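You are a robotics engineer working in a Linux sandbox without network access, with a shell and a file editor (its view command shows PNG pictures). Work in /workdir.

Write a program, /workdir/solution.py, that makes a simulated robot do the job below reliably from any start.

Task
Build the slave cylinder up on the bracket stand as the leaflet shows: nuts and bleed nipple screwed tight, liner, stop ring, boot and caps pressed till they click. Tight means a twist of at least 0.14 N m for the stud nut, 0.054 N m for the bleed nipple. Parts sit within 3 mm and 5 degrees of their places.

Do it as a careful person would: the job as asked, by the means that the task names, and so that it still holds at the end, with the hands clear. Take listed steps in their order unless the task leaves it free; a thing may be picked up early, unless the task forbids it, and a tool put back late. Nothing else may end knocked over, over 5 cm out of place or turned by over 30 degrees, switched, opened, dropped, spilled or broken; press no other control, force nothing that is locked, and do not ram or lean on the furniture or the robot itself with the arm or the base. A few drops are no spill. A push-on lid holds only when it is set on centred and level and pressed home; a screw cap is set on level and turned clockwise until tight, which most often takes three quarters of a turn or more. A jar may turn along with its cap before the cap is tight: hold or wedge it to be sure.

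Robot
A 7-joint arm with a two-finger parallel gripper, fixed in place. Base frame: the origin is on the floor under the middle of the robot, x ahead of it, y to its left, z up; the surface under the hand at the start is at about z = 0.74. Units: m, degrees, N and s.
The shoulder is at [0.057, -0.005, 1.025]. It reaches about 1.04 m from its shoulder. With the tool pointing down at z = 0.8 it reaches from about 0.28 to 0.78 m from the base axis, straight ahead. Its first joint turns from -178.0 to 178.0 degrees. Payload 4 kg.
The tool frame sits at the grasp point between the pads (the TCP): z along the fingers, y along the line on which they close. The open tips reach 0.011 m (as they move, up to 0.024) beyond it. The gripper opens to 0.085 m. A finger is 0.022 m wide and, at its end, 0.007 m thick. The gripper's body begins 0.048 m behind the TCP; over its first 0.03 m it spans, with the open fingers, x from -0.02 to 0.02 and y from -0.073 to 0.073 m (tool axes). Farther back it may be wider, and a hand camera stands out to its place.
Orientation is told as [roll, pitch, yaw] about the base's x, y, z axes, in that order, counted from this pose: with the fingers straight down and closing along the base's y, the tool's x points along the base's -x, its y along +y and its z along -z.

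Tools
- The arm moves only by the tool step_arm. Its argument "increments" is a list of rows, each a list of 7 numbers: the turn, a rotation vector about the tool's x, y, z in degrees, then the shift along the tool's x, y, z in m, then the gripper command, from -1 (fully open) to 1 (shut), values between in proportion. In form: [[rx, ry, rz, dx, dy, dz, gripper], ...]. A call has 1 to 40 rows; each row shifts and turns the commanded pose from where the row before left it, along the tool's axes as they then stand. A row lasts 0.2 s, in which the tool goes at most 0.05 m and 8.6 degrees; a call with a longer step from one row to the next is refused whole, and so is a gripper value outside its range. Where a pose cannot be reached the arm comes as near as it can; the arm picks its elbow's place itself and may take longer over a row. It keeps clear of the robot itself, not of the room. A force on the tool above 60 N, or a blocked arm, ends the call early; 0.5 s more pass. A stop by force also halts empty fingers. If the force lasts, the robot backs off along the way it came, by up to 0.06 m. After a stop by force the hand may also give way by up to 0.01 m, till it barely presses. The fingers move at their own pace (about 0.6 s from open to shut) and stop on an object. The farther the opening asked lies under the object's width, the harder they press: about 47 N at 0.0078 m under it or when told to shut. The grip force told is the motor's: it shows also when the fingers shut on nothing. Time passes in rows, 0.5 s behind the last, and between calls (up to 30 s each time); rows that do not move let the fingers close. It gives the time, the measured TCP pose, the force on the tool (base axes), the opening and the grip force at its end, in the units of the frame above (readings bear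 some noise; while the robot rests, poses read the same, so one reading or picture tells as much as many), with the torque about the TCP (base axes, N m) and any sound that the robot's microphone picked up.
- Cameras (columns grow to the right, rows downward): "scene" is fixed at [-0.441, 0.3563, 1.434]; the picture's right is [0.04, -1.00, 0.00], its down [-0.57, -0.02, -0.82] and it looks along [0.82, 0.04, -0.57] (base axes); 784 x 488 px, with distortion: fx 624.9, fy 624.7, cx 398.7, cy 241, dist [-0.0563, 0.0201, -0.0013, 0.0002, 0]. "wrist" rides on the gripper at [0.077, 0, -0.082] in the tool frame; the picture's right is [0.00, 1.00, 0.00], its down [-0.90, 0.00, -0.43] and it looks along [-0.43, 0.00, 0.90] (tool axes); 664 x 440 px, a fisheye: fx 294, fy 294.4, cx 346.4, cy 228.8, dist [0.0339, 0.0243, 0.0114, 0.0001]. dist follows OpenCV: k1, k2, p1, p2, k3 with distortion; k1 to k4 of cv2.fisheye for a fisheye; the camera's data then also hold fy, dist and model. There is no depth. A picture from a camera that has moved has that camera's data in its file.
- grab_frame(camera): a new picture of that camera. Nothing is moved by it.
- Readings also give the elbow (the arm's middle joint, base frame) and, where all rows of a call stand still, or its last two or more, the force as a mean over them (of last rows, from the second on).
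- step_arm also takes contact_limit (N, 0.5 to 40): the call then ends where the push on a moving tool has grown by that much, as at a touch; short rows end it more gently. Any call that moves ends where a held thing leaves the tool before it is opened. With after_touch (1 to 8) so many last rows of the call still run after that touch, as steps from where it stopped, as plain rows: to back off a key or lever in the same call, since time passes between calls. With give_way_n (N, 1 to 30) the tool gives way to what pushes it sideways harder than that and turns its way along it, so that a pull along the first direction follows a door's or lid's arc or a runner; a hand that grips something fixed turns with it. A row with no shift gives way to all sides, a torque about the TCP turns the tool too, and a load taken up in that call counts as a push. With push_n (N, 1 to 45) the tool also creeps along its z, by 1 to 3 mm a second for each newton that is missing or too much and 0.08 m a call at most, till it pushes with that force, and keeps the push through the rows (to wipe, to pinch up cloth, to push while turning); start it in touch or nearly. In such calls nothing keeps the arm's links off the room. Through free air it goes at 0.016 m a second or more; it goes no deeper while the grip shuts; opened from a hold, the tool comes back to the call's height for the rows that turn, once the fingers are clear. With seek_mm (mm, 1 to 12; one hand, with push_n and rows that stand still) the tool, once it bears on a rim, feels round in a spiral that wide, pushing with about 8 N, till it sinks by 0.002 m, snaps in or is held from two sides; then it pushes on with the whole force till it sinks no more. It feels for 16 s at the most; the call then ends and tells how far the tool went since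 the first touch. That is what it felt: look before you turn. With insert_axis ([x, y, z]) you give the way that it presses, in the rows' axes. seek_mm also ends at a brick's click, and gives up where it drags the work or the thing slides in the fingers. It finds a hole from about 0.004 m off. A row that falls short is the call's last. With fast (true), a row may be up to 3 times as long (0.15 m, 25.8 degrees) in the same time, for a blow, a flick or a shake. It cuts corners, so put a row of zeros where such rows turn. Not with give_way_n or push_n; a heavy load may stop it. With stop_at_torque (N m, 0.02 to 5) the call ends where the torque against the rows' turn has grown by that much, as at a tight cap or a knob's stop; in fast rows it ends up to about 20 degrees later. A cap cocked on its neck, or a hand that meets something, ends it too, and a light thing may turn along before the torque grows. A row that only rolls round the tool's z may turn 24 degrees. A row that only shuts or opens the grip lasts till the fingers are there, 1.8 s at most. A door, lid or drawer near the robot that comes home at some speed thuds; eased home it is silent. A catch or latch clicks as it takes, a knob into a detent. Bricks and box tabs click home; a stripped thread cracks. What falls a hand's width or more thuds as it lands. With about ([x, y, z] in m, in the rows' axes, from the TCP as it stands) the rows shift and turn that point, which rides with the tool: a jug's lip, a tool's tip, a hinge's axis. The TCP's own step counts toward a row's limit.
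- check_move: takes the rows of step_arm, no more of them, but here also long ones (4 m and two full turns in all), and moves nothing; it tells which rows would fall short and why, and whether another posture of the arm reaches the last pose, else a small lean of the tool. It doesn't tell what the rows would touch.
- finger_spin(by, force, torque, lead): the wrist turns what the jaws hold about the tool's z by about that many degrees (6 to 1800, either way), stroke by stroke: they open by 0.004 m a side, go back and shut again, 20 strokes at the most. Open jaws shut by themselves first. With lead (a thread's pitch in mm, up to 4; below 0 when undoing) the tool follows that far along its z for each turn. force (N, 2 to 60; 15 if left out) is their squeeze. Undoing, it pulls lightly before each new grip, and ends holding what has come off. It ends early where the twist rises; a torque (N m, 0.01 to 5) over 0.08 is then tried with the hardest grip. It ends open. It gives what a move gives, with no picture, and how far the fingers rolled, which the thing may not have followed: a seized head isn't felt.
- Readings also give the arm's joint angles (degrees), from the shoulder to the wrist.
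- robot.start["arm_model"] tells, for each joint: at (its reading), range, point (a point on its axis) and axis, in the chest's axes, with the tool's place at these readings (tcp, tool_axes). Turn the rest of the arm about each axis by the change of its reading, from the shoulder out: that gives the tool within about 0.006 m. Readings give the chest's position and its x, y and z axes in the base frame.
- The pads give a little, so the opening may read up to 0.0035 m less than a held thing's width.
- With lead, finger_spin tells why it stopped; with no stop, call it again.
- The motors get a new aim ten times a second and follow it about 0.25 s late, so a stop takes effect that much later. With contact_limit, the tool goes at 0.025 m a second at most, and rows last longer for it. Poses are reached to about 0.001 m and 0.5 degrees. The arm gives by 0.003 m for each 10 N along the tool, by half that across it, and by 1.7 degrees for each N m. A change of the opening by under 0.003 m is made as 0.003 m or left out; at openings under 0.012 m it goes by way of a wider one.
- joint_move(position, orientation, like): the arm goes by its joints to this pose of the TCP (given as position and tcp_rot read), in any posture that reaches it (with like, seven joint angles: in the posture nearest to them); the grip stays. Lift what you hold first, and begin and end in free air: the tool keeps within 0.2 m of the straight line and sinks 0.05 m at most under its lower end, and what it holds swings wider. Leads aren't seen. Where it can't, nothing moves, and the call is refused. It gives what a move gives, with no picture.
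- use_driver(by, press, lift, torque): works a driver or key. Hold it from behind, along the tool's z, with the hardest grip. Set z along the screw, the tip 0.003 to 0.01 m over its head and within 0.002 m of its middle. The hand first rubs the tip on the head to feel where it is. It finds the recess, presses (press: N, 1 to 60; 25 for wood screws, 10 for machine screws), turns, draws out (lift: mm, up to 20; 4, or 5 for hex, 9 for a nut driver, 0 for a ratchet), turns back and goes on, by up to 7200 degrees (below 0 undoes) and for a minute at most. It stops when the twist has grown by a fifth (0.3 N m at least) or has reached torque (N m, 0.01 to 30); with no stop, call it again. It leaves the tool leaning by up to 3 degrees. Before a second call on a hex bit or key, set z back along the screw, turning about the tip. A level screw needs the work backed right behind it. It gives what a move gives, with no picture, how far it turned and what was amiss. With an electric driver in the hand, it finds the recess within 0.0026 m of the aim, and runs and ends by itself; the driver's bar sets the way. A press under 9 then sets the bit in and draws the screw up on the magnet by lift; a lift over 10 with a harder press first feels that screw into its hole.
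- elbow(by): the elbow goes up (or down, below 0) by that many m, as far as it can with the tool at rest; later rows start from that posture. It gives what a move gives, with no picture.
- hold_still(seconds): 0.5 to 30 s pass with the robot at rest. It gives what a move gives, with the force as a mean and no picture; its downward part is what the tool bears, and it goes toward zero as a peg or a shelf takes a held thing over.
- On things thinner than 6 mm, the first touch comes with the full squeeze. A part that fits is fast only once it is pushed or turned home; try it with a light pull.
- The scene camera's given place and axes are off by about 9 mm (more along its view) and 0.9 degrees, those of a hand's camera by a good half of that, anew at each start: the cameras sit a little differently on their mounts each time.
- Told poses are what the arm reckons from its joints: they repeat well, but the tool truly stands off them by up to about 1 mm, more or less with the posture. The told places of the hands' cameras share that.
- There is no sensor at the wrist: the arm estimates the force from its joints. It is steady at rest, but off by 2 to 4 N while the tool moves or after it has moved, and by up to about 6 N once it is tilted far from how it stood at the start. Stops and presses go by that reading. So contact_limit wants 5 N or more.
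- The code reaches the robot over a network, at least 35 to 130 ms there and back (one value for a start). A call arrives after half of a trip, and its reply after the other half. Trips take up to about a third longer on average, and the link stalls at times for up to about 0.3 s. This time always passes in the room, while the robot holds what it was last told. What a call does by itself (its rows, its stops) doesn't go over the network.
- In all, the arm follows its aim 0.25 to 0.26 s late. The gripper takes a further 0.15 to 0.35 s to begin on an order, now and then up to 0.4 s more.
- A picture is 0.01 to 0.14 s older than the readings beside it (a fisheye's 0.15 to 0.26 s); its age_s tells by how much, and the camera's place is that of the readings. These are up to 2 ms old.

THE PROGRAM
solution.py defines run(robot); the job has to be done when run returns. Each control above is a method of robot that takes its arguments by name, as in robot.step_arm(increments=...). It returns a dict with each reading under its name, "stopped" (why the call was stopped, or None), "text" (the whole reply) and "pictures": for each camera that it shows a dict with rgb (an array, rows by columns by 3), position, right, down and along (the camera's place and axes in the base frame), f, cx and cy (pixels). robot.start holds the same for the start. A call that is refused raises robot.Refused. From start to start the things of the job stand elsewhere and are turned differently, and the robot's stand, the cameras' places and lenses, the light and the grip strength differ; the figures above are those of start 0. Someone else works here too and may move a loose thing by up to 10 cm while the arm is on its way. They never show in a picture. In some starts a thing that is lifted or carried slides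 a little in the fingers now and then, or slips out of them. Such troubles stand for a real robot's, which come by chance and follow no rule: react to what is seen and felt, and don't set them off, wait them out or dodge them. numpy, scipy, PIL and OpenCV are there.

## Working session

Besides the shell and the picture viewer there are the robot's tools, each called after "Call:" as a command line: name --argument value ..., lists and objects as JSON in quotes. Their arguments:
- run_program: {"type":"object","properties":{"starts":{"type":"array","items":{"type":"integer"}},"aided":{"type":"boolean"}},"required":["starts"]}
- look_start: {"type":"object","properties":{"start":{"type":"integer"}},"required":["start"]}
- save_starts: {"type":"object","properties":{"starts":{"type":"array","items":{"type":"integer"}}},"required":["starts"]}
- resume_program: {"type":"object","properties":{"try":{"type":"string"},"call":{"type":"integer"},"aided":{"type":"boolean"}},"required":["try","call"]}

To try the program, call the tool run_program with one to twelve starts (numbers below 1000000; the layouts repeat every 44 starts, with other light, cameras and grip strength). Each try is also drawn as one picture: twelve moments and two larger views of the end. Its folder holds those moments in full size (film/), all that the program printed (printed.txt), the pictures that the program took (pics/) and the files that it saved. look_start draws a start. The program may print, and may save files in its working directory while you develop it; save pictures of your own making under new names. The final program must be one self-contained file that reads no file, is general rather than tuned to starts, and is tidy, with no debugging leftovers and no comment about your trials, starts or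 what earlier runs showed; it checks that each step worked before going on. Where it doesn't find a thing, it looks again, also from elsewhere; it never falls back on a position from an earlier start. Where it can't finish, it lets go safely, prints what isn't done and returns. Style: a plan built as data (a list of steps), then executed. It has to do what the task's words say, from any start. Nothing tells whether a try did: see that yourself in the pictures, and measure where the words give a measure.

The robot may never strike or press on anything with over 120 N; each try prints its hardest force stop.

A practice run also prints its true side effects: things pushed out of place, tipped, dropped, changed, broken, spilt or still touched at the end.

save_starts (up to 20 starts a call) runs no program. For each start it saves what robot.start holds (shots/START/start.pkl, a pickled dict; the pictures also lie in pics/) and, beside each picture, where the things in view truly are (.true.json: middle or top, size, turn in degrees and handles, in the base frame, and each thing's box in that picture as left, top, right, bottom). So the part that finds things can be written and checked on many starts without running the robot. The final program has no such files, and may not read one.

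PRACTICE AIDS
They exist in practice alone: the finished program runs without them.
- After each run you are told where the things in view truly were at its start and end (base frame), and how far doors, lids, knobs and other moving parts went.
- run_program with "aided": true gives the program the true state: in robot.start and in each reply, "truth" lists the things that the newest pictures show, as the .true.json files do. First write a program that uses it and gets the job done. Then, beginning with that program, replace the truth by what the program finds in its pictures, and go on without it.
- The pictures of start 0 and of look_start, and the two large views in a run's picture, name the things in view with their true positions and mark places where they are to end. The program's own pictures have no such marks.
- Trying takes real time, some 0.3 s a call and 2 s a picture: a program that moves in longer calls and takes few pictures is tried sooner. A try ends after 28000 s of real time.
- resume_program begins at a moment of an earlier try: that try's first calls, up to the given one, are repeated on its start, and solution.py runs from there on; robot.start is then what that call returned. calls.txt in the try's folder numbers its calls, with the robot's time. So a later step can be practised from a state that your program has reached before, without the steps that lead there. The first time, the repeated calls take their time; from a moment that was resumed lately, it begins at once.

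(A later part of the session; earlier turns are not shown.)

```bash
cd /workdir && cat src/d_board.py src/e_shape.py src/f_room.py
```

```text
# ---------------------------------------------------------------- board and stand

BOARD_LEVEL, BOARD_THICKNESS = 752., 12.
BOARD = (-369.8, 429., -225., 94.3)
STAND_BASE, STAND_BASE_TOP, BRACKET_TOP = (-99.1, 158.8, -70.8, 63.9), 10.8, 68.2
BIG_BORE, SMALL_BORE = vec(-25.4, -3.4, BRACKET_TOP), vec(85.6, -3.4, BRACKET_TOP)
STUDS, STUD_TOP = (42., -38.), 90.


def board_edges(eye):
    return joined(slab_edges(*BOARD, 0, 0, eye, 70))


def base_edges(eye):
    return joined(slab_edges(*STAND_BASE, STAND_BASE_TOP, 0, eye, 36))


def stand_edges(eye):
    return joined([base_edges(eye), circle(BIG_BORE, 40.55, 48), circle(BIG_BORE, 50.4, 48),
                   circle(SMALL_BORE, 19.4, 48)])


def grid(box, pixel):
    x, y = np.meshgrid(np.arange(box[0], box[1], pixel), np.arange(box[2], box[3], pixel))
    return np.dstack([x, y, 0. * x])


def plan_view(view, image, places):
    """An image of the view, read at a grid of places; 0 where they are hidden."""
    pixels = view.project(places)
    shown = view.shows(pixels)
    return (view.sample(pixels, image).T * shown.T).T, shown


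def locate_stand(view):
    """The rough pose of the stand from its blue base, and the share of that base which shows blue."""
    red, green, blue = cv2.GaussianBlur(view.rgb, (0, 0), 1).transpose(2, 0, 1) + 4
    is_blue = ((blue > 1.28 * red) & (blue > 1.08 * green)).astype(np.float32)
    x0, x1, y0, y1 = STAND_BASE
    size, best = (round((x1 - x0) / 3), round((y1 - y0) / 3)), (-1, None)
    for yaw in range(0, 180, 3):
        frame = Pose((*view.pose.t[:2], BOARD_LEVEL + STAND_BASE_TOP), turn(Z * yaw))
        seen, _ = plan_view(view, is_blue, frame(grid((-600, 600, -600, 600), 3)))
        inside, around = (cv2.boxFilter(seen, -1, (size[0] + k, size[1] + k), normalize=False) for k in (0, 12))
        score = inside / (size[0] * size[1]) - (around - inside) / (12 * (size[0] + size[1] + 12))
        row, column = np.unravel_index(score.argmax(), score.shape)
        if score.max() > best[0]:
            best = score.max(), Pose(frame((3 * column - 600, 3 * row - 600, -STAND_BASE_TOP)), frame.R)
    share, middle = best
    if middle.y[:2] @ middle.t[:2] < 0:
        middle = middle * Pose(R=turn(Z * 180))
    return middle * Pose((-(x0 + x1) / 2, -(y0 + y1) / 2, 0)), share


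def wood_colour(views, board):
    readings = [plan_view(view, view.tones + view.wood, board(grid(BOARD, 8))) for view in views]
    return np.median(np.vstack([tones[shown] for tones, shown in readings]), 0)


def sought(view, outline, pose, reach):
    """The pose shifted to where the view speaks most for the outline, and fitted there."""
    points, tangents = outline(pose.local(view.pose.t))
    points, tangents = pose(points), tangents @ pose.R.T
    shift = max(grid((-reach, reach + 1, -reach, reach + 1), 2.5).reshape(-1, 3),
                key=lambda shift: view.support(points + shift, tangents)[0][0])
    return fit_pose([view], outline, pose + shift, moves(0, 1, 2, 5), (6, 4, 3))


def calibrate(views, mount, board, stand):
    """Fits the camera's mount together with the poses of board and stand to the edges in all views.

    It begins with the stand alone, sought in each view by itself. With board None, the board is taken to lie under it.
    """
    def varied(step):
        flat = vec(0, 0, step[12], 0, 0, 0)
        return (mount * Pose(step[:3], turn(step[3:6] / 4)),
                (board or stand).nudged(flat + vec(*step[6:8], 0, 0, 0, step[8] / 4)),
                stand.nudged(flat + vec(*step[9:11], 0, 0, 0, step[11] / 4)))

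    for reach in (0, 0, 9, 6, 4, 3, 2, 2):
        matches = []
        for (number, view), (body, outline) in itertools.product(enumerate(views), ((2, stand_edges), (1, board_edges))[:1 + bool(reach)]):
            pose = varied(np.zeros(13))[body] if reach else sought(view, outline, stand, 35)
            points, tangents = outline(pose.local(view.pose.t))
            found, pixels, normals = view.edges(pose(points), tangents @ pose.R.T, reach or 2)
            matches.append((number, body, points[found], pixels, normals))

        def residuals(step):
            poses = varied(step)
            eyes = [view.told * poses[0] + slip for view, slip in zip(views, step[13:].reshape(-1, 3))]
            return np.concatenate([((views[k].project(poses[body](p), eyes[k]) - px) * n).sum(1)
                                   for k, body, p, px, n in matches])

        spread = np.r_[np.full(3, 5.), np.full(3, 2.), np.full(6, 10.), 1, np.full(3 * len(views), .15)]
        mount, fitted, stand = varied(solve(residuals, len(spread), reach / 6 or 2, spread))
        board = fitted if reach else board
        for view in views:
            view.remount(mount)
    return mount, board, stand
# ---------------------------------------------------------------- shapes of the parts

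def polygon(corners, spacing=2.):
    corners = vec(*corners)
    return joined([line(a, b, max(1, round(norm(b - a) / spacing))) for a, b in zip(corners, np.roll(corners, -1, 0))])


def hexagon(width, foot, top):
    """The edges of a hexagonal prism with flats toward y."""
    corners = [heading(a) * width / math.sqrt(3) for a in range(0, 360, 60)]
    return joined([polygon(corners + Z * level) for level in (foot, top)]
                  + [line(c + Z * foot, c + Z * top, round((top - foot) / 2)) for c in corners])


def flange(level):
    """The outline of the two-bolt flange with its holes."""
    rounds = [circle(Z * level, 25.3, 90)[0]] + [circle(vec(x, 0, level), 11.5, 30)[0] for x in STUDS]
    hull = cv2.convexHull(np.vstack(rounds)[:, :2].astype(np.float32))[:, 0]
    return joined([polygon([(x, y, level) for x, y in hull])] + [circle(vec(x, 0, level), 4.6, 14) for x in STUDS])


def helix(radius, heights):
    """A wire that rises by the given heights, a turn to each."""
    turns = np.arange(0, len(heights) - 1, 1 / 30)
    a = 2 * np.pi * turns
    points = np.c_[radius * np.cos(a), radius * np.sin(a), np.interp(turns, range(len(heights)), heights)]
    return points, unit(np.gradient(points, axis=0))


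class Shape:
    """A body whose section (radius, height above its foot) is turned about z, with further edge lines.

    Its frame lies on the axis at half its height. Core is a stretch (radius, from, to) that hides
    what is behind it without showing edges; wire is the radius of the lines, where they are wires.
    """

    def __init__(self, height, section=(), lines=None, core=None, wire=0.):
        self.height, self.wire = height, wire
        middle = vec(0, height / 2)
        self.lines = (lines[0] - Z * height / 2, lines[1]) if lines else (np.zeros((0, 3)),) * 2
        corners = vec(*section).reshape(-1, 2) - middle
        self.radius = max([*corners[:, 0], *norm(self.lines[0][:, :2])]) + wire
        solid = np.zeros((round(height * 4) + 9, round(self.radius * 4) + 9), np.uint8)
        for outline in [corners] * bool(section) + ([vec((0, core[1]), core[:2], core[::2], (0, core[2])) - middle] if core else []):
            cv2.fillPoly(solid, [(4 * (outline + middle + (0, 1))).round().astype(np.int32)], 1)
        self.solid = cv2.erode(solid, np.ones((3, 3))) > 0
        along = unit(np.roll(corners, -1, 0) - corners)
        normals = along[:, ::-1] * (1, -1)
        rims, sides = [np.zeros((0, 7))], [np.zeros((0, 4))]
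        for k, (corner, following) in enumerate(zip(corners, np.roll(corners, -1, 0))):
            if corner[0] > 0:
                count = max(14, round(corner[0] * 3))
                rims.append([(*corner, a, *normals[k - 1], *normals[k]) for a in np.arange(count) * 2 * np.pi / count])
            count = round(abs(following[1] - corner[1]) / 1.8)
            if normals[k, 0] > 0 and count:
                sides.append([(*point, *normals[k]) for point in line(corner, following, count)[0]])
        self.rims, self.sides = np.vstack(rims).T, np.vstack(sides).T
        r, h, a = self.rims[:3]
        self.hull = np.vstack([np.c_[r * np.cos(a), r * np.sin(a), h], self.lines[0] * (1 + wire / self.radius), -Z * height / 2])

    def outline(self, eye):
        """The points and tangents of the edges that show from eye."""
        distance, toward = norm(eye[:2]) + 1e-6, math.atan2(eye[1], eye[0])
        r, h, a, r1, h1, r2, h2 = self.rims
        out, up = distance * np.cos(a - toward) - r, eye[2] - h
        first, second = r1 * out + h1 * up > 0, r2 * out + h2 * up > 0
        shown = (first != second) | (first & (r1 * r2 + h1 * h2 < .75))
        r, h, a = r[shown], h[shown], a[shown]
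        edges = [(np.c_[r * np.cos(a), r * np.sin(a), h], np.c_[-np.sin(a), np.cos(a), 0 * a])]
        r, h, out, up = self.sides
        cosine = (r - up * (eye[2] - h) / out) / distance
        r, h, out, up, cosine = (column[abs(cosine) < 1] for column in (r, h, out, up, cosine))
        for a in (toward + np.arccos(cosine), toward - np.arccos(cosine)):
            edges.append((np.c_[r * np.cos(a), r * np.sin(a), h], np.c_[-up * np.cos(a), -up * np.sin(a), out]))
        points, tangents = self.lines
        aside = self.wire * unit(np.cross(tangents, eye - points))
        edges += [(points + aside, tangents), (points - aside, tangents)][:1 + bool(self.wire)]
        points, tangents = joined(edges)
        shown = ~self.hides(points, eye, np.geomspace(.8, 1.5 * self.radius + self.height / 2, 14))
        return points[shown], tangents[shown]

    def hides(self, points, eye, distances):
        """Which points have the body in their line of sight, at any of these distances from them."""
        way = points[:, None] + unit(eye - points)[:, None] * distances[:, None]
        rows = np.clip(4 * way[..., 2] + 2 * self.height + 4.5, 0, len(self.solid) - 1).astype(int)
        columns = np.minimum(4 * norm(way[..., :2]) + .5, self.solid.shape[1] - 1).astype(int)
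        return self.solid[rows, columns].any(1)


# ---------------------------------------------------------------- room for the hand

def prism(frame, x, y, top, radius=0., half_x=0., half_y=0., slope=0.):
    """An upright obstacle with a rounded box for its plan; with slope, its top rises from the table along y."""
    return (*frame((x, y, top)), *unit(frame.x[:2]), radius, half_x, half_y, slope)


def slab(frame, x0, x1, y0, y1, top):
    return prism(frame, (x0 + x1) / 2, (y0 + y1) / 2, top, 0, (x1 - x0) / 2, (y1 - y0) / 2)


def distances(points, prisms):
    """How far each point lies beside and above each prism."""
    x, y, top, cos, sin, radius, half_x, half_y, slope = np.asarray(prisms, np.float32).T[:, :, None]
    px, py, pz = np.asarray(points, np.float32).reshape(-1, 3).T
    along, across = (px - x) * cos + (py - y) * sin, (py - y) * cos - (px - x) * sin
    a, b = abs(along) - half_x, abs(across) - half_y
    beside = np.hypot(np.maximum(a, 0), np.maximum(b, 0)) + np.minimum(np.maximum(a, b), 0) - radius
    above = pz - top
    if slope.any():
        on_slope = (pz - BOARD_LEVEL + BOARD_THICKNESS - slope * (across + half_y)) / np.hypot(1, slope)
        above = np.where(slope > 0, np.maximum(above, on_slope), above)
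    return beside, above


@functools.lru_cache(60)
def hand_balls(gap):
    """Points on the hand's faces, and the margin that each needs for the spaces between them."""
    points, margins = [], []
    for number, block in enumerate(hand_blocks(gap)):
        spacing, margin = (3.5, 0) if number in (0, 1, 4, 5) else (7, 1) if number < 9 else (14, 6)
        cube = block.reshape(2, 2, 2, 3)
        counts = [math.ceil(norm(np.diff(cube, axis=k)).max() / spacing) + 1 for k in range(3)]
        shares = np.stack(np.meshgrid(*(np.linspace(0, 1, n) for n in counts)), -1).reshape(-1, 3)
        shares = shares[((shares == 0) | (shares == 1)).any(1)]
        points.append(np.einsum('na,nb,nc,abcd->nd', *(np.c_[1 - s, s] for s in shares.T), cube))
        margins.append(np.full(len(shares), margin))
    return np.vstack(points), np.concatenate(margins)


def nearness(tool, gap, prisms, load, reach):
    """For the hand's points and the prisms within reach of them: how far each point is beside and above each prism.

    load is what the hand holds, as points in the tool frame.
    """
    points, margins = hand_balls(round(gap))
    if load is not None:
        points, margins = np.vstack([points, load]), np.r_[margins, np.ones(len(load))]
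    points, prisms = tool(points), np.asarray(prisms)
    for low, high in ((-np.inf, 20), (20, 125), (125, np.inf)):
        near = points[:, 2] - margins < BOARD_LEVEL + high + reach
        if near.any():
            middle = points[near].mean(0)
            around = distances(middle, prisms)[0][:, 0] < norm(points[near] - middle).max() + margins.max() + reach
            group = prisms[around & (prisms[:, 2] > BOARD_LEVEL + low) & (prisms[:, 2] <= BOARD_LEVEL + high)]
            if len(group):
                yield np.array(distances(points[near], group)) - margins[near]


def clearance(tool, gap, prisms, load=None, enough=25.):
    """The least distance of the hand from the prisms."""
    return min([enough] + [pair.max(0).min() for pair in nearness(tool, gap, prisms, load, enough)])


def lift_needed(tool, gap, prisms, load=None, margin=.9):
    """How far the hand has to go up to clear the prisms by this margin."""
    return max([0] + [((margin - above) * (beside < margin)).max() for beside, above in nearness(tool, gap, prisms, load, margin)])


def between(start, end, share):
    spin = Rotation.from_matrix(end.R @ start.R.T).as_rotvec(degrees=True)
    return start.nudged(share * np.r_[end.t - start.t, spin])


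def raised(pose, height):
    """The pose lifted to at least this height, and drawn toward or away from the shoulder to stay in reach."""
    lifted = pose + Z * max(0, height - pose.t[2])
    outward = unit((pose.t - WRIST_TO_TCP * pose.z - SHOULDER) * (1, 1, 0))
    for shift in (0, -15, 15, -30, 30, -50, 50, -75, 75, -110, 110):
        if posture(lifted + outward * shift) is not None:
            return lifted + outward * shift
    return None


def board_prisms(board):
    """The bench, the wall beside it, the board and the holders on it, and the spanner."""
    return [slab(board, -900, 900, -900, 900, -BOARD_THICKNESS), slab(board, 660, 900, -900, 900, 900),
            slab(board, *BOARD, 0),
            *(prism(board, x, 35, 7.7, 0, 4.5, 29) for x in (-333, -277)), prism(board, -305, 35, 7.7, 0, 28, 10),
            *(prism(board, x, y, 7.7, 6) for x in (-315, -265) for y in (-65, -120)),
            prism(board, -185, -80, 25, 24), prism(board, -240, -180, 25, 18), prism(board, -240, -180, 121, 10, 35),
            prism(board, 219, -110, 10, 11), prism(board, 219, 43, 12, 7.5), prism(board, 355, 45, 16, 12.5)]


def stand_prisms(stand):
    """The stand with its bracket, bolt heads and studs."""
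    return [slab(stand, *STAND_BASE, STAND_BASE_TOP), prism(stand, *BIG_BORE, 51),
            prism(stand, 52, -3, BRACKET_TOP, 54, 39), prism(stand, -77, 20, 74, 14), prism(stand, -2, 50, 74, 14),
            *(prism(stand, SMALL_BORE[0] + x, SMALL_BORE[1], STUD_TOP, 4) for x in STUDS)]


def locate_leaflet(views, board):
    """The prism of the leaflet, which leans back from a foot line behind the board."""
    box, pixel = (-560, 620, 90, 300), 3
    table, white, shown = board(grid(box, pixel) - Z * BOARD_THICKNESS), 0, 0
    for view in views:
        colours, seen = plan_view(view, view.tones, table)
        white, shown = white + seen * ((colours[..., 1] > .15) & (colours[..., 1] + colours[..., 2] > .1)), shown + seen
    sheet = cv2.morphologyEx((white > .6 * shown).astype(np.uint8), cv2.MORPH_CLOSE, np.ones((5, 9)))
    count, labels, stats, _ = cv2.connectedComponentsWithStats(sheet)
    if count < 2:
        return slab(board, -560, 620, 300, 500, 240)
    sheet = labels == 1 + stats[1:, cv2.CC_STAT_AREA].argmax()
    columns = np.flatnonzero(sheet.any(0))
    front = np.c_[columns, sheet.argmax(0)[columns]] * pixel + box[::2]
    best = None
    for yaw in np.arange(-30, 30.1, .5):
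        along, across = (front @ turn(Z * yaw)[:2, :2]).T
        foot = np.percentile(across, 5)
        on_line = abs(across - foot) < 4
        if best is None or on_line.sum() > best[0]:
            best = on_line.sum(), yaw, foot, along[across < foot + 25]
    _, yaw, foot, along = best
    return prism(board * Pose(R=turn(Z * yaw)), (along.min() + along.max()) / 2, foot + 97, 240, 0, np.ptp(along) / 2 + 12, 100, 1.5)
```

```bash
cd /workdir && cat src/g_find.py src/h_kinds.py src/i_cell.py
```

```text
# ---------------------------------------------------------------- finding the parts

@dataclass
class Sighting:
    """A part's pose as fitted to pictures: score sums the evidence, quality is its mean, lead is over other attitudes."""
    pose: Pose
    attitude: str
    score: float = 0.
    quality: float = 0.
    lead: float = 0.


FREEDOM = {'standing': moves(0, 1, 5), 'lying': lambda pose: np.vstack([moves(0, 1, 5)(pose), [0, 0, 0, *pose.z]]),
           'leaning': moves(0, 1, 2, 3, 4, 5)}


def rate(shape, views, pose, shifts=np.zeros((1, 3))):
    """The evidence of the views for the shape at this pose after each shift, and the edge points in sight."""
    score = count = 0
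    for view in views:
        points, tangents = shape.outline(pose.local(view.pose.t))
        evidence, seen = view.support(pose(points), tangents @ pose.R.T, shifts)
        score, count = score + evidence, count + seen
    return score, count


def broad(supports):
    """The supports without the small holders."""
    return [p for p in supports if p[5] + min(p[6:8]) > 30]


def colour_peaks(kind, views, board, supports, count):
    """The places where the views show most of a patch of the part's colour and size: (place, how much)."""
    box, pixel = (-480, 560, -280, 190), 2.5
    places, like, weight = board(grid(box, pixel)), 0, .3
    beside, above = distances(places, broad(supports))
    places[..., 2] += kind.patch[2] - np.where(beside < 0, above, np.inf).min(0).reshape(places.shape[:2])
    tone = vec(*kind.tone[:2]) * (1, .45)
    for view in views:
        tones, shown = plan_view(view, view.tones, places)
        shown = shown * np.minimum(1, (300 / norm(places - view.pose.t)) ** 4)
        off = norm(tones[..., :2] * (1, .45) - tone) / norm(tone)
        like = like + shown * np.exp(-3 * off ** 2) * (tones[..., 2] > kind.tone[2]) * (tones[..., 2] < kind.tone[3])
        weight = weight + shown
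    inner, outer, _ = kind.patch
    radius = norm(grid((-outer - 10, outer + 11, -outer - 10, outer + 11), pixel))
    patch, rest = (radius >= inner) & (radius <= outer), (radius < inner - 4) | ((radius > outer + 4) & (radius < outer + 10))
    response = cv2.filter2D(like / weight, -1, patch / patch.sum() - rest / rest.sum())
    peaks = []
    for _ in range(count):
        peak = places[np.unravel_index(response.argmax(), response.shape)]
        if response.max() > .05:
            peaks.append((peak, response.max()))
        response[norm(places - peak) < 10 + outer / 2] = 0
    return peaks


def attitudes(kind, place, reach, supports):
    """The ways in which a part may rest within reach of this place: (attitude, pose)."""
    shape = kind.shape
    beside, above = (column[:, 0] for column in distances(place * (1, 1, 0), supports if shape.height < 30 else broad(supports)))
    floor = max(-above[beside < -shape.radius - 8])
    levels = {round(level, 1) for level in -above[beside < reach] if floor - .1 < level < BOARD_LEVEL + BRACKET_TOP + 1}
    ends = (0, 180) if kind.ends else (0,)
    ways = [('standing', level, tilt, 0) for level in levels for tilt in ends]
    if kind.rolls:
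        ways += [('lying', level, 90, way) for level in levels for way in range(0, 180 * len(ends), 15)]
    ways += [('leaning', level, tilt, way) for level in levels for tilt in kind.rocks for way in range(0, 360, 30)]
    if ((beside < shape.radius + 8) & (-above > floor + 1)).any():
        ways += [('leaning', floor, tilt - end, way) for tilt in kind.leans for end in ends for way in range(0, 360, 24)]
    for attitude, level, tilt, way in ways:
        for spin in kind.spins if attitude == 'standing' or shape.wire else (90,):
            R = turn(Z * way) @ turn(Y * tilt) @ turn(Z * spin)
            yield attitude, Pose((*place[:2], level - (shape.hull @ R[2]).min()), R)


def rests(shape, pose, supports):
    """Whether a shape at this pose has a support under its middle and does not lie in the board or the stand."""
    hull = pose(shape.hull)
    beside, above = distances((*pose.t[:2], hull[:, 2].min()), supports)
    return ((beside < 4) & (abs(above) < 4)).any() and np.maximum(*distances(hull, broad(supports))).min() > -4


def right_way_round(kind, views, pose):
    """The evidence of the views that the part's hollow end is where this pose has it: that end shows darker than its rim."""
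    score = 0
    for view, end in itertools.product(views, (-1, 1) if kind.mouth else ()):
        radius, hollow_end = kind.mouth
        rings = [circle(Z * end * kind.shape.height / 2, radius * share, 16)[0] for share in (.25, .5, .7, 1.25)]
        if end * unit(view.pose.t - pose.t) @ pose.z > .3 and view.sees(pose(vec(*rings))).mean() > .95:
            light = np.log(view.sample(view.project(pose(vec(*rings)))).clip(0).sum(2) + 20)
            score += 20 * end * hollow_end * np.clip(np.median(light[3]) - np.percentile(light[:3], 20) - .3, -.1, .5)
    return score


def refine(shape, views, attitude, pose):
    """Fits a pose to the views; with several views the fit allows for a little error in their height."""
    pose, rise = fit_pose(views, shape.outline, pose, FREEDOM[attitude], (3, 2, 2)), 0
    if len(views) > 1 and attitude != 'leaning':
        rise = np.clip(fit_pose(views, shape.outline, pose, moves(0, 1, 2), (3, 2)).t[2] - pose.t[2], -1, 1)
        pose = fit_pose(views, shape.outline, pose + Z * rise, FREEDOM[attitude], (2, 2))
    score, count = rate(shape, views, pose)
    return Sighting(pose + -Z * max(0, rise - .3), attitude, score[0], score[0] / max(count, 25))


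def examine(kind, views, place, reach, supports, expected=None):
    """The best of all ways in which the part may rest within reach of this place; one like the expected pose is favoured."""
    pixel = min(norm(view.pose.t - place) for view in views) / 200
    shifts, trials = grid((-reach, reach + .1, -reach, reach + .1), pixel).reshape(-1, 3), []
    for attitude, pose in attitudes(kind, place, reach, supports):
        scores, _ = rate(kind.shape, views, pose, shifts)
        trials.append(Sighting(pose + shifts[scores.argmax()], attitude, scores.max()))
    trials = sorted((trial for trial in trials if rests(kind.shape, trial.pose, supports)), key=lambda trial: -trial.score)
    if not trials:
        return Sighting(Pose(place), 'standing', quality=-1)

    def alike(first, second):
        apart = angle(first.x, second.x) if kind.keyed else angle(first.z, second.z)
        return (apart if kind.ends or kind.keyed else min(apart, 180 - apart)) < 35

    others = [trial for trial in trials if not alike(trial.pose, trials[0].pose)]
    fits = [refine(kind.shape, views, trial.attitude, trial.pose) for trial in trials[:5] + others[:3]]
    for fit in fits:
        fit.score -= (3 + .08 * abs(fit.score)) * (fit.attitude == 'leaning')
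        fit.score += right_way_round(kind, views, fit.pose) + 10 * bool(expected and alike(fit.pose, expected))
    best = max(fits, key=lambda fit: fit.score)
    best.lead = best.score - max([fit.score for fit in fits if not alike(fit.pose, best.pose)], default=-99)
    return best


# ---------------------------------------------------------------- the parts

ALL_ROUND, SLOPES, FLATS = range(0, 360, 10), (24, 36, 48, 60), range(0, 360, 60)
GENTLE, FIRM = 3., 9.


@dataclass(frozen=True)
class Grip:
    """A part is gripped between two heights above its foot, across its width, the jaws sent squeeze under that.

    spins: the turns about its axis, from closing along its y, at which the jaws may close.
    skew: how far the closing line is turned toward its axis; at 90 the jaws close on its two ends.
    play: how far the pads' middle may be beside the part's. bite: the least share of the zone that the pads must cover.
    """
    zone: tuple
    width: float
    squeeze: float = FIRM
    spins: tuple = ALL_ROUND
    skew: float = 0.
    play: float = 8.
    bite: float = .24


@dataclass(eq=False)
class Kind:
    """What a part looks like, how it may rest and how it is gripped.

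    tone: its redness and blueness and its least and most brightness, against the board.
    patch: the inner and outer radius and the height of what shows that colour.
    ends: its two ends differ. mouth: the radius of a deep hollow in one end, and which end (1 top, -1 foot).
    rolls: it may lie on its side. leans: tilts at which it may lean on the board's edge.
    rocks: a tilt at which it rests on its own rim. spins: the turns about its axis that look different.
    plain: the least quality of a sighting. keyed: it fits one way round only. blocks: its prisms as it stands upright.
    """
    name: str
    shape: Shape
    grip: Grip
    tone: tuple
    patch: tuple
    ends: bool = False
    mouth: tuple = ()
    rolls: bool = False
    leans: tuple = ()
    rocks: tuple = ()
    spins: tuple = (0,)
    plain: float = .2
    keyed: bool = False
    blocks: tuple = ()

    @property
    def skew_grips(self):
        """Further grips for the part on its side: squarely by its ends and, unless it is flat, askew."""
        length, hull, grips = self.shape.height, self.shape.hull, []
        for skew in (90, 75, 105, 60, 120, 45, 135) if length > self.grip.width - 2 else (90,):
            beside, across = (hull @ turn(X * (skew - 90)))[:, 1:].T
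            play = 8 if skew == 90 else 10 - abs(beside[[across.argmin(), across.argmax()]]).max()
            span = np.ptp(across)
            grips.append(Grip((length / 2 - 3, length / 2 + 3), span, max(0, span - length) + GENTLE, skew=skew, play=max(0, play)))
        return grips


def tube(height, inner, outer):
    return Shape(height, [(inner, 0), (outer, 0), (outer, height), (inner, height)])


STEEL, RUBBER = (-.16, .23, -.45, 2), (-.15, .26, -3, -.3)
BOSS = vec(0, -33, 70.4)

GASKET = Kind('gasket', Shape(1.6, lines=joined([flange(1.6), circle(Z * 1.6, 19.7, 50)])),
              Grip((0, 1.6), 50.5, 2.5, (-15, -8, 0, 8, 15, 165, 172, 180, 188, 195)),
              (-.53, .09, -.5, 2), (19, 26, 9), spins=range(0, 360, 3), keyed=True, blocks=((0, 0, 1.6, 25.3), (2, 0, 1.6, 13, 38)))
LINER = Kind('liner', tube(16, 35.6, 40), Grip((6, 16), 79.6), STEEL, (35, 40, 15), leans=(9, 14, 19))
BARREL = Kind('barrel',
              Shape(82.4, [(0, 0), (18.2, 0), (18.2, 82.4), (15.1, 82.4), (15.1, 74.4), (12.8, 74.4), (12.8, 6), (0, 6)],
                    joined([flange(59.2), circle(BOSS, 8.5, 22), circle(BOSS, 5, 14),
                            *(line(vec(x, 28, 65), vec(x, 48, 65), 10) for x in (-4, 4))]), core=(25, 52, 59)),
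              Grip((68, 82), 37, FIRM, (70, 80, 90, 100, 110, 250, 260, 270, 280, 290)),
              (-.17, .12, -.6, 2), (12, 26, 66), spins=range(0, 360, 3), plain=.03, keyed=True,
              blocks=((0, 0, 82.4, 18.2), (0, 0, 59.2, 25), (2, 0, 59.2, 14, 38), (0, -27, 70.4, 8.5, 0, 6), (0, 33, 71, 7, 0, 10)))
WASHER = Kind('washer', tube(2.5, 4.5, 9.5), Grip((0, 2.5), 19), (-.13, -.08, -.3, 2), (0, 9, 9))
NUT = Kind('nut', Shape(6.4, lines=joined([hexagon(13, 0, 6.4), circle(Z * 6.4, 4, 14)]), core=(6.5, 0, 6.4)),
           Grip((0, 6.4), 13, FIRM, FLATS), (-.12, .2, -.7, 2), (0, 7, 12), rolls=True, spins=range(0, 60, 10), plain=.05)
SPRING = Kind('spring', Shape(34, lines=helix(10.8, (.8, 2.4, 9.7, 17, 24.3, 31.6, 33.2)), wire=.7), Grip((14, 34), 23.5, GENTLE),
              (-.09, .14, -1.2, 2), (0, 13, 17), rolls=True, spins=FLATS, plain=.0)
SEAL = Kind('cup seal', Shape(10, [(0, 4), (9.8, 4), (10.5, 0), (12.1, 0), (12, 4.7), (11.6, 10), (0, 10)]), Grip((1, 10), 24, 4.5),
            RUBBER, (0, 12, 8), ends=True, rolls=True, leans=SLOPES, plain=.08)
PISTON = Kind('piston', Shape(26, [(0, 0), (11.9, 0), (12.4, .6), (12.4, 7), (10.8, 7), (10.8, 15.1), (12.4, 15.1), (12.4, 26),
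                                   (6.9, 26), (4.5, 20), (4.5, 14), (0, 14)]), Grip((15, 26), 24.6),
              STEEL, (0, 12, 22), ends=True, mouth=(6.9, 1), rolls=True, leans=SLOPES, plain=.1)
RING = Kind('stop ring', tube(8, 7.7, 14.7), Grip((0, 8), 29.2), (.03, -.52, -1.2, 2), (0, 14, 8), rolls=True, leans=SLOPES)
NIPPLE = Kind('bleed nipple',
              Shape(28, [(0, 0), (3, 0), (4.5, 2), (4.5, 9.4), (0, 9.4), (0, 18.8), (2.4, 18.8), (2.4, 22.4), (3.3, 24),
                         (3.3, 26.2), (1.8, 28), (0, 28)], hexagon(12.1, 9.4, 18.8), core=(6, 9.4, 18.8)),
              Grip((10, 18.5), 13, FIRM, range(0, 360, 30), bite=.5), (-.1, -.2, -.9, 2), (0, 8, 8), ends=True, rolls=True, leans=(62, 76),
              spins=(0, 30), plain=.0, blocks=((0, 0, 18.8, 6.5), (0, 0, 28, 3.3)))
CAP = Kind('red cap', Shape(12, [(0, 9), (4.1, 9), (4.1, 0), (6.2, 0), (6.2, 9.9), (4.6, 12), (0, 12)]), Grip((1, 10), 12.5, GENTLE),
           (.85, .18, -2.5, 2), (0, 7, 8), ends=True, mouth=(4.1, -1), rolls=True, leans=SLOPES, rocks=(135,))
ROD = Kind('rod', Shape(74, [(0, 0), (3.9, 0), (3.9, 74), (0, 74)]), Grip((54, 74), 8), (-.13, .17, -.45, 2), (0, 4, 73), plain=.0)
BOOT = Kind('boot', Shape(36, [(18.5, 0), (21.9, 0), (21.9, 10.1), (21.1, 13.4), (19.5, 16.4), (17, 22.2), (13.4, 29), (7.9, 32.2),
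                               (7.9, 36), (4.1, 36), (4.1, 30), (18.5, 10)]), Grip((1, 10), 43.8, 6),
            RUBBER, (0, 21, 14), ends=True, leans=(14, 24, 34))
TIP = Kind('blue tip', Shape(16, [(0, 10), (4.1, 10), (4.1, 0), (7.4, 0), (7.8, 11.8), (6.6, 15), (0, 16)]), Grip((2, 12), 15.5),
           (-.66, .72, -1.5, 2), (0, 8, 10), ends=True, mouth=(4.1, -1), rolls=True, leans=SLOPES, rocks=(134, 170), plain=.3)
PLAINEST_FIRST = (GASKET, LINER, BARREL, BOOT, RING, CAP, TIP, PISTON, SEAL, WASHER, SPRING, ROD, NIPPLE, NUT)


# ---------------------------------------------------------------- getting about and looking

CAMERA = vec(78, 0, -82)
ARM_BASE = prism(Pose(), *SHOULDER[:2], 1080, 50)
SURVEY = ((-210, -60, 220, 180), (-210, -60, 220, 90), (60, -40, 170, 90),
          (300, -20, 220, 90), (400, -60, 220, 0), (300, -130, 220, -50))
SURVEY_AGAIN = ((-300, -110, 170, 130), (-130, -140, 170, 0), (-60, 20, 190, 180), (110, 20, 190, 0), (60, -170, 170, 180),
                (260, -150, 150, 180), (420, -150, 150, 90), (400, 20, 150, 90))
LOOKS = np.array([turn(heading(way) * tilt) @ axes(-Z, heading(side)) for side in range(0, 360, 15)
                  for tilt, ways in ((0, 1), (12, 8), (24, 12), (36, 12)) for way in range(0, 360, 360 // ways)])


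@dataclass(eq=False)
class Part:
    """The part for a step: where it was last seen, where something else was taken for it, whether it is fitted,
    the directions in which the hand did not get to it, whether it was plain how it lay when it was taken,
    and then the pose in which the hand laid it down."""
    step: 'Step'
    seen: Sighting = None
    mistaken: list = field(default_factory=list)
    fitted: bool = False
    barred: list = field(default_factory=list)
    sure: bool = False
    laid: Pose = None

    @property
    def kind(self):
        return self.step.kind

    def prisms(self):
        pose, shape = self.seen.pose, self.kind.shape
        foot = pose * Pose(-Z * shape.height / 2)
        if self.kind.blocks and pose.z[2] > .9:
            return [prism(foot, *block) for block in self.kind.blocks]
        rise = abs(pose.z[2])
        run = math.sqrt(max(0, 1 - rise ** 2))
        frame = Pose(pose.t, axes(Z, pose.z + 1e-6 * X))
        top = shape.height / 2 * rise + shape.radius * run
        return [prism(frame, 0, 0, top, shape.radius * rise, shape.height / 2 * run, shape.radius * (1 - rise))]


class Cell:
    """The robot at the bench, with what it has seen of the bench."""

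    def __init__(self, robot, plan):
        self.arm = Arm(robot)
        self.mount, self.wood = Pose(), 0
        self.board = self.stand = self.leaflet = None
        self.held = self.grip = self.hold = self.load = self.origin = None
        self.parts = [Part(step) for step in plan]

    def supports(self):
        return board_prisms(self.board) + stand_prisms(self.stand)

    def prisms(self, *without):
        parts = [part for part in self.parts if part.seen and part not in without]
        return self.supports() + [self.leaflet, ARM_BASE] + [p for part in parts for p in part.prisms()]

    def mounted_edges(self, eye):
        """The edges of the stand, and of the barrel once it is on, that show from eye; all in the stand's frame."""
        points, tangents = stand_edges(eye)
        mounted = [part for part in self.parts if part.fitted]
        screens = stand_prisms(self.stand) + [p for part in mounted for p in part.prisms()]
        sight = self.stand(points[:, None] + unit(eye - points)[:, None] * np.arange(4, 130, 6)[:, None])
        shown = np.maximum(*distances(sight, screens)).min(0).reshape(len(points), -1).min(1) > -.3
        edges = [(points[shown], tangents[shown])]
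        for pose in (self.stand.inverse() * part.seen.pose for part in mounted if part.kind is BARREL):
            points, tangents = BARREL.shape.outline(pose.local(eye))
            shown = pose(points)[:, 2] > BRACKET_TOP
            edges.append((pose(points[shown]), tangents[shown] @ pose.R.T))
        return joined(edges)

    def look(self):
        view = View(self.arm.picture(), self.arm.pose, self.arm.gap, self.mount)
        view.board, view.wood = self.board, self.wood
        return view

    def holding(self):
        return self.arm.squeeze > 1.2 and 2 < self.arm.gap < self.grip.width + 2.5

    def go(self, *goals, **options):
        """Moves through the goals, and goes on where the robot takes a thing for lost that is not."""
        arm = self.arm
        for rest in (goals, *[goals[-1:]] * 3):
            if arm.move(*rest, **options):
                return
            if 'left the tool' not in arm.stopped or self.held and not self.holding():
                break
        raise Trouble(f'a move was stopped: {arm.stopped}')

    def travel(self, goal, opening=None):
        """Goes to a pose in free air, directly or else by way of a pose high over the bench."""
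        high = Pose(vec(*self.stand.t[:2], BOARD_LEVEL + 300), axes(-Z, -self.stand.t * (1, 1, 0)))
        if not (self.cross(goal, opening) or self.cross(high) and self.cross(goal, opening)):
            raise Trouble('there is no clear way')

    def cross(self, goal, opening=None):
        """Goes to a pose by the lowest way that clears everything. False if there is none."""
        arm, prisms, start = self.arm, self.prisms(), self.arm.aim
        gaps = np.linspace(arm.gap, arm.gap if opening is None else opening, 5)
        arrival = (goal,) if opening is None else (opening, goal)

        def clear(poses, gaps, margin):
            return all(clearance(pose, gap, prisms, self.load) > margin for pose in poses for gap in set(gaps))

        def straight(low, high, gap):
            count = math.ceil(max(norm(high.t - low.t) / 8, angle(high.x, low.x) / 4, angle(high.z, low.z) / 3, 1))
            margin = min(4, clearance(low, gap, prisms, self.load) - .5)
            return clear((between(low, high, (k + 1) / count) for k in range(count)), [gap], margin)

        if (norm(goal.t - start.t) < 70 and max(angle(goal.x, start.x), angle(goal.z, start.z)) < 20
                and clear([start], gaps, 3) and straight(start, goal, gaps[-1])):
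            self.go(*arrival, still=2)
            return True
        for height in BOARD_LEVEL + vec(0, 75, 110, 145, 180, 220, 270, 330):
            up, over = raised(start, height), raised(goal, height)
            if up is None or over is None:
                continue
            first, last = posture(up), posture(over)
            count = math.ceil((abs(last - first) / (2, 2, 3, 3, 5, 5, 10)).max()) + 2
            if (clear(map(tool_pose, np.linspace(first, last, count)), gaps[:1], 18) and clear([over], gaps, 6)
                    and straight(start, up, gaps[0]) and straight(goal, over, gaps[-1])):
                if norm(up.t - start.t) > 1:
                    self.go(up)
                if not arm.swing(over):
                    return False
                self.go(*arrival, still=2)
                return True
        return False

    def viewpoint(self, target, side=None, standoff=55., past=()):
        """A tool pose that shows the target from near, the camera toward side if that is given."""
        options, prisms, screens = [], self.prisms(), self.prisms(*past)
        tilts = np.degrees(np.arccos(np.minimum(1, -LOOKS[:, 2, 2])))
        toward = unit(LOOKS @ (CAMERA - Z * standoff))
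        costs = tilts / 25 + np.arccos(np.clip(LOOKS[:, :, 0] @ self.arm.aim.x, -1, 1)) / 3
        if side is not None:
            costs += 5 * np.arccos(np.clip(toward @ unit(side), -1, 1))
        for farther in (0, 20, 45, 80, 130, 200):
            options += [(cost + farther / 25, R, standoff + farther) for cost, R in zip(costs, LOOKS)]
        for _, R, distance in sorted(options, key=lambda option: option[0]):
            pose = Pose(target - R[:, 2] * distance, R)
            sight = target + unit(pose(CAMERA) - target) * np.arange(14, 140, 7)[:, None]
            if (posture(pose) is not None and np.maximum(*distances(sight, screens)).min() > 0
                    and clearance(pose, WIDE, prisms, self.load) > 12):
                return pose
        raise Trouble('there is no place to look from')

    def look_down(self, frame, x, y, height, side):
        """A picture from high above a place of the frame, the camera toward side."""
        pose = raised(Pose(frame((x, y, height)), axes(-Z, frame.R @ heading(side))), 0)
        if pose is None:
            pose = raised(Pose(frame((x, y, height)), axes(-Z, frame.R @ heading(side / 2))), 0)
        if self.leaflet:
            self.travel(pose, WIDE if self.load is None else None)
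        elif self.arm.swing(pose):
            self.go(WIDE, pose)
        else:
            raise Trouble('there is no way to a view of the bench')
        return self.look()

    def survey(self):
        """Finds the stand, calibrates the camera on board and stand, and looks for all parts."""
        arm = self.arm
        stand, _ = locate_stand(View(arm.reply['pictures']['wrist'], arm.pose, arm.gap, self.mount))
        for attempt in range(6):
            side = min((0, 180), key=lambda b: angle(stand.R @ heading(b), arm.pose.x))
            view = self.look_down(stand, 30, -60, 280, side)
            expected, (stand, share) = stand, locate_stand(view)
            if share > .15 and norm(stand.t - expected.t) < 40:
                break
            if share < .1:
                stand = Pose((*heading(50 - 50 * (attempt % 3))[:2] * 550, BOARD_LEVEL), turn(Z * (-40 - 50 * (attempt % 3))))
        else:
            raise Trouble('the stand is not to be seen')
        views = [view] + [self.look_down(stand, *place) for place in SURVEY]
        self.mount, self.board, self.stand = calibrate(views, self.mount, None, stand)
        if min(match(views, board_edges, self.board), match(views, stand_edges, self.stand)) < .45:
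            raise Trouble('board and stand do not fit their outlines')
        self.wood = wood_colour(views, self.board)
        for view in views:
            view.board, view.wood = self.board, self.wood
        self.leaflet = locate_leaflet(views, self.board)
        for part in sorted(self.parts, key=lambda part: PLAINEST_FIRST.index(part.kind)):
            part.seen = self.search(part, views)

    def move_stand(self, stand):
        for part in self.parts:
            if part.fitted:
                part.seen.pose = stand * self.stand.inverse() * part.seen.pose
        self.stand = stand


    def find_stand(self):
        """Looks for the stand anew from high above."""
        for side in (0, 180, 90, -90):
            view = self.look_down(self.stand, 30, -60, 280, side)
            stand = sought(view, self.mounted_edges, locate_stand(view)[0], 15)
            if match([view], self.mounted_edges, stand) > .4:
                return self.move_stand(stand + Z * (self.board.t[2] - stand.t[2]))
        raise Trouble('the stand is not to be seen')

    def search(self, part, views):
        """The best sighting of the part in the views, at a place that no other part takes."""
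        kind, found = part.kind, []
        taken = [p for other in self.parts if other is not part and other.seen for p in other.prisms()] + [self.leaflet]
        peaks = [(peak, likeness) for peak, likeness in colour_peaks(kind, views, self.board, self.supports(), 6)
                 if np.maximum(*distances(peak - 3 * Z, taken)).min() > -1
                 and not any(norm((peak - place)[:2]) < 15 for place in part.mistaken)]
        for reach, (peak, likeness) in [(10, peak) for peak in peaks] + [(10 + kind.shape.height / 3, peak) for peak in peaks[:1]]:
            showing = sorted((view for view in views if view.sees(peak)), key=lambda view: norm(view.pose.t - peak))
            seen = showing and examine(kind, showing[:3], peak, reach, self.supports())
            if seen and seen.quality > kind.plain - .1:
                found.append((seen.quality + 2 * likeness, seen))
                if seen.quality > 2 * kind.plain + .05:
                    break
        return max(found, key=lambda pair: pair[0], default=(0, None))[1]

    def find(self, part):
        """Looks for a part: around its last place, then all over the bench from two sets of viewpoints."""
        rounds = [SURVEY, SURVEY_AGAIN]
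        if part.seen:
            x, y, _ = self.board.local(part.seen.pose.t)
            rounds.insert(0, [(x, min(y, 0), 150, side) for side in (0, 90, 180)])
        part.seen = None
        for places in rounds:
            views = [self.look_down(self.board, *place) for place in places]
            part.seen = self.search(part, views)
            if part.seen:
                return
        part.mistaken = []
        raise Trouble(f'the {part.kind.name} is not to be seen')

    def inspect(self, part):
        """Looks at a part from near, and from more sides till it is plain how it rests. False if it is not there."""
        kind, views = part.kind, []
        along = unit(part.seen.pose.z * (1, 1, 0) + 1e-3 * self.arm.aim.x)
        first = None if part.seen.attitude == 'standing' else along + Z
        for side in (first, Z - along, np.cross(along, Z) + Z / 2, np.cross(Z, along) + Z / 2):
            top = part.seen.pose.t + Z * max(0, kind.shape.height / 2 - 15)
            self.travel(self.viewpoint(top, side, 45, past=[part]), WIDE)
            views.append(self.look())
            seen = examine(kind, views, part.seen.pose.t, 6, self.supports(), part.laid)
            if seen.quality >= kind.plain:
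                part.seen = seen
                if seen.lead > 10 and (seen.attitude == 'standing' or len(views) > 1):
                    break
            elif len(views) > 1 and seen.quality < kind.plain - .15:
                break
        return seen.quality >= kind.plain

    def locate(self, part):
        """Makes sure where a part is and how it rests."""
        for searched in range(5):
            if part.seen:
                if self.inspect(part):
                    return
                if searched:
                    part.mistaken.append(part.seen.pose.t)
            part.laid = None
            self.find(part)
        raise Trouble(f'the {part.kind.name} is not to be made out')
```

```bash
cd /workdir && cat src/j_grasp.py src/l_plan.py
```

```text
# ---------------------------------------------------------------- choosing a grasp

HOVER = 16.


@dataclass
class Goal:
    """Where a part is to go: poses that will do, the least and most height above them at which it may be let go,
    how far the fingers may lean then, and what each pose costs later on."""
    poses: list
    drop: tuple
    slant: float = 95.
    costs: list = ()


@dataclass
class Grasp:
    """A way to take a part to a goal: the tool's pose in the part's frame, and the part's pose where it is let go."""
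    cost: float
    grip: Grip
    hold: Pose
    opening: float
    release: Pose


def spun(degrees):
    return Pose(R=turn(Z * degrees))


def tilt(pose):
    """How far the fingers point away from straight down."""
    return angle(pose.z, -Z)


@functools.cache
def holds(kind, grip, lean):
    """The tool poses in a part's frame, leaning so far about its y, with enough of it between the pads: (cost, pose)."""
    tip, length, found = tip_reach(grip.width), grip.zone[1] - grip.zone[0], []
    zone = Z * (np.linspace(*grip.zone, 31)[:, None] - kind.shape.height / 2)
    R = turn(Y * lean) @ FINGERS_DOWN
    depths = np.arange(2.5 - length / 2, length / 2 + 4.6, max(.7, length / 10))
    for aside, depth in itertools.product((0, -3, 3, -6, 6, -8, 8), depths):
        hold = Pose(zone.mean(0) - R @ (aside, 0, tip - depth), R)
        x, _, z = hold.local(zone).T
        share = np.clip(np.minimum(11 - abs(x), tip - z) / 3.5, 0, 1).mean()
        if share > grip.bite and abs(aside) <= grip.play:
            found.append((3 * (1 - share) + abs(aside) / 8 + abs(depth) / 40, Pose(R=turn(X * lean * grip.skew / 90)) * hold))
    return found


def strain(tool, rise):
    """What it costs the arm to stand at this pose and that much above it; None where it cannot."""
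    postures = [posture(tool), posture(tool + Z * rise)]
    if all(q is not None for q in postures):
        return max((np.maximum(0, vec(45 - q[3], q[3] - 125, abs(q[4]) - 130, q[5] - 100, abs(q[6]) - 120)) / (10, 10, 40, 10, 60)).sum()
                   for q in postures)


def taking(part, grip, tool, fixed, loose):
    """What it costs to bring the hand round a part at this pose, and the opening for that; None where it cannot be done."""
    grazing = tool + Z * 1.4 * (part.kind.shape.height < 3)
    if clearance(grazing, grip.width, fixed, enough=1) < .9:
        return None
    for spare in (12, 8, 5):
        opening = min(WIDE, grip.width + spare)
        room = clearance(tool, opening, loose, enough=7)
        if room > 1.5 + spare / 4 and clearance(grazing, opening, fixed + part.prisms(), enough=1) > .9:
            return (7 - room) / 4 + (12 - spare) / 6, opening


def reachable(goal, hold):
    """The poses of a goal that the arm can bring a part to with this hold, cheapest first: (cost, pose)."""
    found = []
    for place, later in itertools.zip_longest(goal.poses, goal.costs, fillvalue=0):
        tool = place * hold
        cost = strain(tool, goal.drop[1] + HOVER + 20) if tilt(tool) < goal.slant else None
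        if cost is not None:
            found.append((cost + later + (tilt(tool) / 35) ** 2 + 2 * max(0, -tool.x[2]), place))
    return sorted(found, key=lambda pair: pair[0])


def letting_go(grip, hold, places, drop, prisms):
    """The least cost of letting a part go over one of the places, (cost, pose), and its pose then; or None."""
    (least, most), best, failures = drop, None, 0
    for cost, pose in places:
        if failures > 7 + len(places) // 3 or (best and cost > best[0] - .3):
            break
        tool = pose * hold + Z * least
        lift = lift_needed(tool, min(WIDE, grip.width + 6), prisms)
        if lift <= most - least:
            lift = max(lift, lift_needed(tool, grip.width, prisms))
        cost += lift / (most - least + 1)
        if lift <= most - least and (best is None or cost < best[0]):
            best = cost, pose + Z * (least + lift)
        else:
            failures += 1
    return best


def choose_grasp(part, grip, goal, fixed, loose):
    """The best grasp that takes a part from where it rests to the goal, or None."""
    kind, pose, options = part.kind, part.seen.pose, []
    floor = pose(kind.shape.hull)[:, 2].min() - 7
    tips = vec(*[(x, y * grip.width / 2, tip_reach(grip.width)) for x in (-11, 11) for y in (-1, 1)])

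    @functools.cache
    def places(lean, keyed):
        return reachable(goal, spun(keyed) * holds(kind, grip, lean)[0][1])

    @functools.cache
    def release(lean, keyed, hold):
        return letting_go(grip, spun(keyed) * hold, places(lean, keyed), goal.drop, fixed + loose)

    for lean, spin in itertools.product((-90, 90) if grip.skew else range(-170, 181, 10), grip.spins):
        turned, keyed = pose * spun(spin), spin * kind.keyed
        tool = turned * holds(kind, grip, lean)[0][1]
        allowed = tilt(tool) < 53 and sum(angle(tool.z, barred) < 12 for barred in part.barred) < 2
        cost = strain(tool, HOVER + kind.shape.height) if allowed and places(lean, keyed) else None
        if cost is not None:
            cost += (tilt(tool) / 30) ** 2 + 2 * abs(tool.y[2]) + places(lean, keyed)[0][0]
            options += [(cost + more, lean, spin, hold) for more, hold in holds(kind, grip, lean) if turned(hold(tips))[:, 2].min() > floor]
    best, patience = None, 150
    for cost, lean, spin, hold in sorted(options, key=lambda option: option[0]):
        if best and (cost > best.cost - .3 or patience < 0):
            break
        keyed = spin * kind.keyed
        if release(lean, keyed, hold):
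            effort, place = release(lean, keyed, hold)
            cost += effort - places(lean, keyed)[0][0]
            if best is None or cost < best.cost - .3:
                patience -= best is not None
                take = taking(part, grip, pose * spun(spin) * hold, fixed, loose)
                if take and (best is None or cost + take[0] < best.cost):
                    best = Grasp(cost + take[0], grip, spun(spin) * hold, take[1], place * spun(keyed - spin))
    return best


def choose_shove(part, prisms, far=30.):
    """The best way to push a part along the ground with the back of a finger: (tool pose, shift), or None."""
    hull, middle = part.seen.pose(part.kind.shape.hull), part.seen.pose.t
    floor, options = hull[:, 2].min(), []
    walls = [p for p in prisms if p[2] > floor + 3]
    for way in map(heading, range(0, 360, 15)):
        room = [np.maximum(*distances(hull + way * k, walls)).min() for k in np.linspace(0, far, 6)]
        if min(room) > min(room[0], 2) - 2:
            behind = vec(*middle[:2], floor) + way * (((hull - middle) @ way).min() - 14)
            cost = way @ unit(middle * (1, 1, 0)) * np.clip(norm(middle[:2]) / 200 - 2.7, -1, 1) - min(room[-1], 25) / 10
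            for R, aside in itertools.product(LOOKS[abs(LOOKS[:, :, 1] @ way) > .95], (0, -6, 6, -11, 11)):
                tool = Pose(behind - R @ (aside, 0, tip_reach(0)), R)
                options.append((cost + tilt(tool) / 24 + abs(aside) / 10, tool, way))
    for _, tool, way in sorted(options, key=lambda option: option[0]):
        track = [tool + way * k for k in np.linspace(0, far + 7, 4)]
        if all(strain(pose, 40) is not None for pose in track[::3]):
            lifts = list(itertools.takewhile(lambda lift: lift < middle[2] - floor + 1,
                                             (lift_needed(pose, 0, prisms, margin=1.2) for pose in track)))
            if len(lifts) == len(track):
                return tool + Z * max(lifts), way * far
    return None
# ---------------------------------------------------------------- the plan

@dataclass
class Step:
    """Fitting a part.

    place: where its foot ends, in the stand's frame. drop: how far above that it may be let go, at least and at most.
    finish: what fastens and checks it. guide: the fitted part that it goes in or on. spins: the turns about its axis that will do.
    thrust: the push with which it is pressed on while it is still held. slant: how far the fingers may lean as they set it in.
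    """
    kind: Kind
    place: tuple
    drop: tuple
    finish: tuple
    guide: Kind = None
    spins: tuple = range(0, 360, 15)
    thrust: float = 0.
    slant: float = 95.

    @property
    def seat(self):
        return Pose(vec(*self.place) + Z * self.kind.shape.height / 2)


def bore(height, x=0., y=0.):
    return SMALL_BORE[0] + x, SMALL_BORE[1] + y, height


def clicked(gap):
    return functools.partial(Fitter.press, gap=gap)


def levelled(gap):
    return functools.partial(Fitter.level, gap=gap)


def screwed(**how):
    return functools.partial(Fitter.screw, **how)


SEEN, SUNK = Fitter.check, Fitter.sink
NUT_TIGHT = screwed(stroke=60, tips=2.4, travel=6.6, pitch=1.25, torque=.2)
NIPPLE_TIGHT = screwed(stroke=44, tips=12, travel=3.2, pitch=1, torque=.11)

PLAN = [
    Step(GASKET, bore(BRACKET_TOP), (.5, 9), [SEEN], spins=(0,)),
    Step(LINER, (*BIG_BORE[:2], 52.2), (1, 8), [levelled(65), clicked(65), SEEN]),
    Step(BARREL, bore(17.2), (-.5, 14), [SEEN], spins=(0,)),
    *(Step(WASHER, bore(76.4, x), (.3, 8), [SEEN]) for x in STUDS),
    *(Step(NUT, bore(78.9, x), (6, 8), [NUT_TIGHT], spins=(30, 210)) for x in STUDS),
    Step(SPRING, bore(23.2), (35, 72), [SUNK], BARREL),
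    Step(SEAL, bore(57), (25, 39.5), [SUNK], BARREL, slant=25),
    Step(PISTON, bore(66.6), (1, 20), [SUNK, SEEN], BARREL),
    Step(RING, bore(95), (.5, 4), [clicked(0), SEEN], BARREL),
    Step(NIPPLE, bore(78.6, y=BOSS[1]), (3, 4.6), [NIPPLE_TIGHT], BARREL),
    Step(CAP, bore(98, y=BOSS[1]), (2, 8), [clicked(0), SEEN], BARREL),
    Step(ROD, bore(79), (1, 19), [SEEN], BARREL),
    Step(BOOT, bore(91.8), (2, 18), [clicked(10.5), SEEN], ROD),
    Step(TIP, bore(142.4), (0, 2), [clicked(0), SEEN], BARREL, thrust=40, slant=55),
]


def run(robot):
    fitter = Fitter(robot, PLAN)
    try:
        fitter.survey()
        for part in fitter.parts:
            fitter.fit(part)
    except (Trouble, robot.Refused) as trouble:
        print(f'Stopped: {trouble}.')
    if fitter.leaflet:
        with contextlib.suppress(Trouble, robot.Refused):
            fitter.free_hand()
    left = [part.kind.name for part in fitter.parts if not part.fitted]
    print('Not fitted: ' + ', '.join(left) if left else 'The slave cylinder is built.')
```

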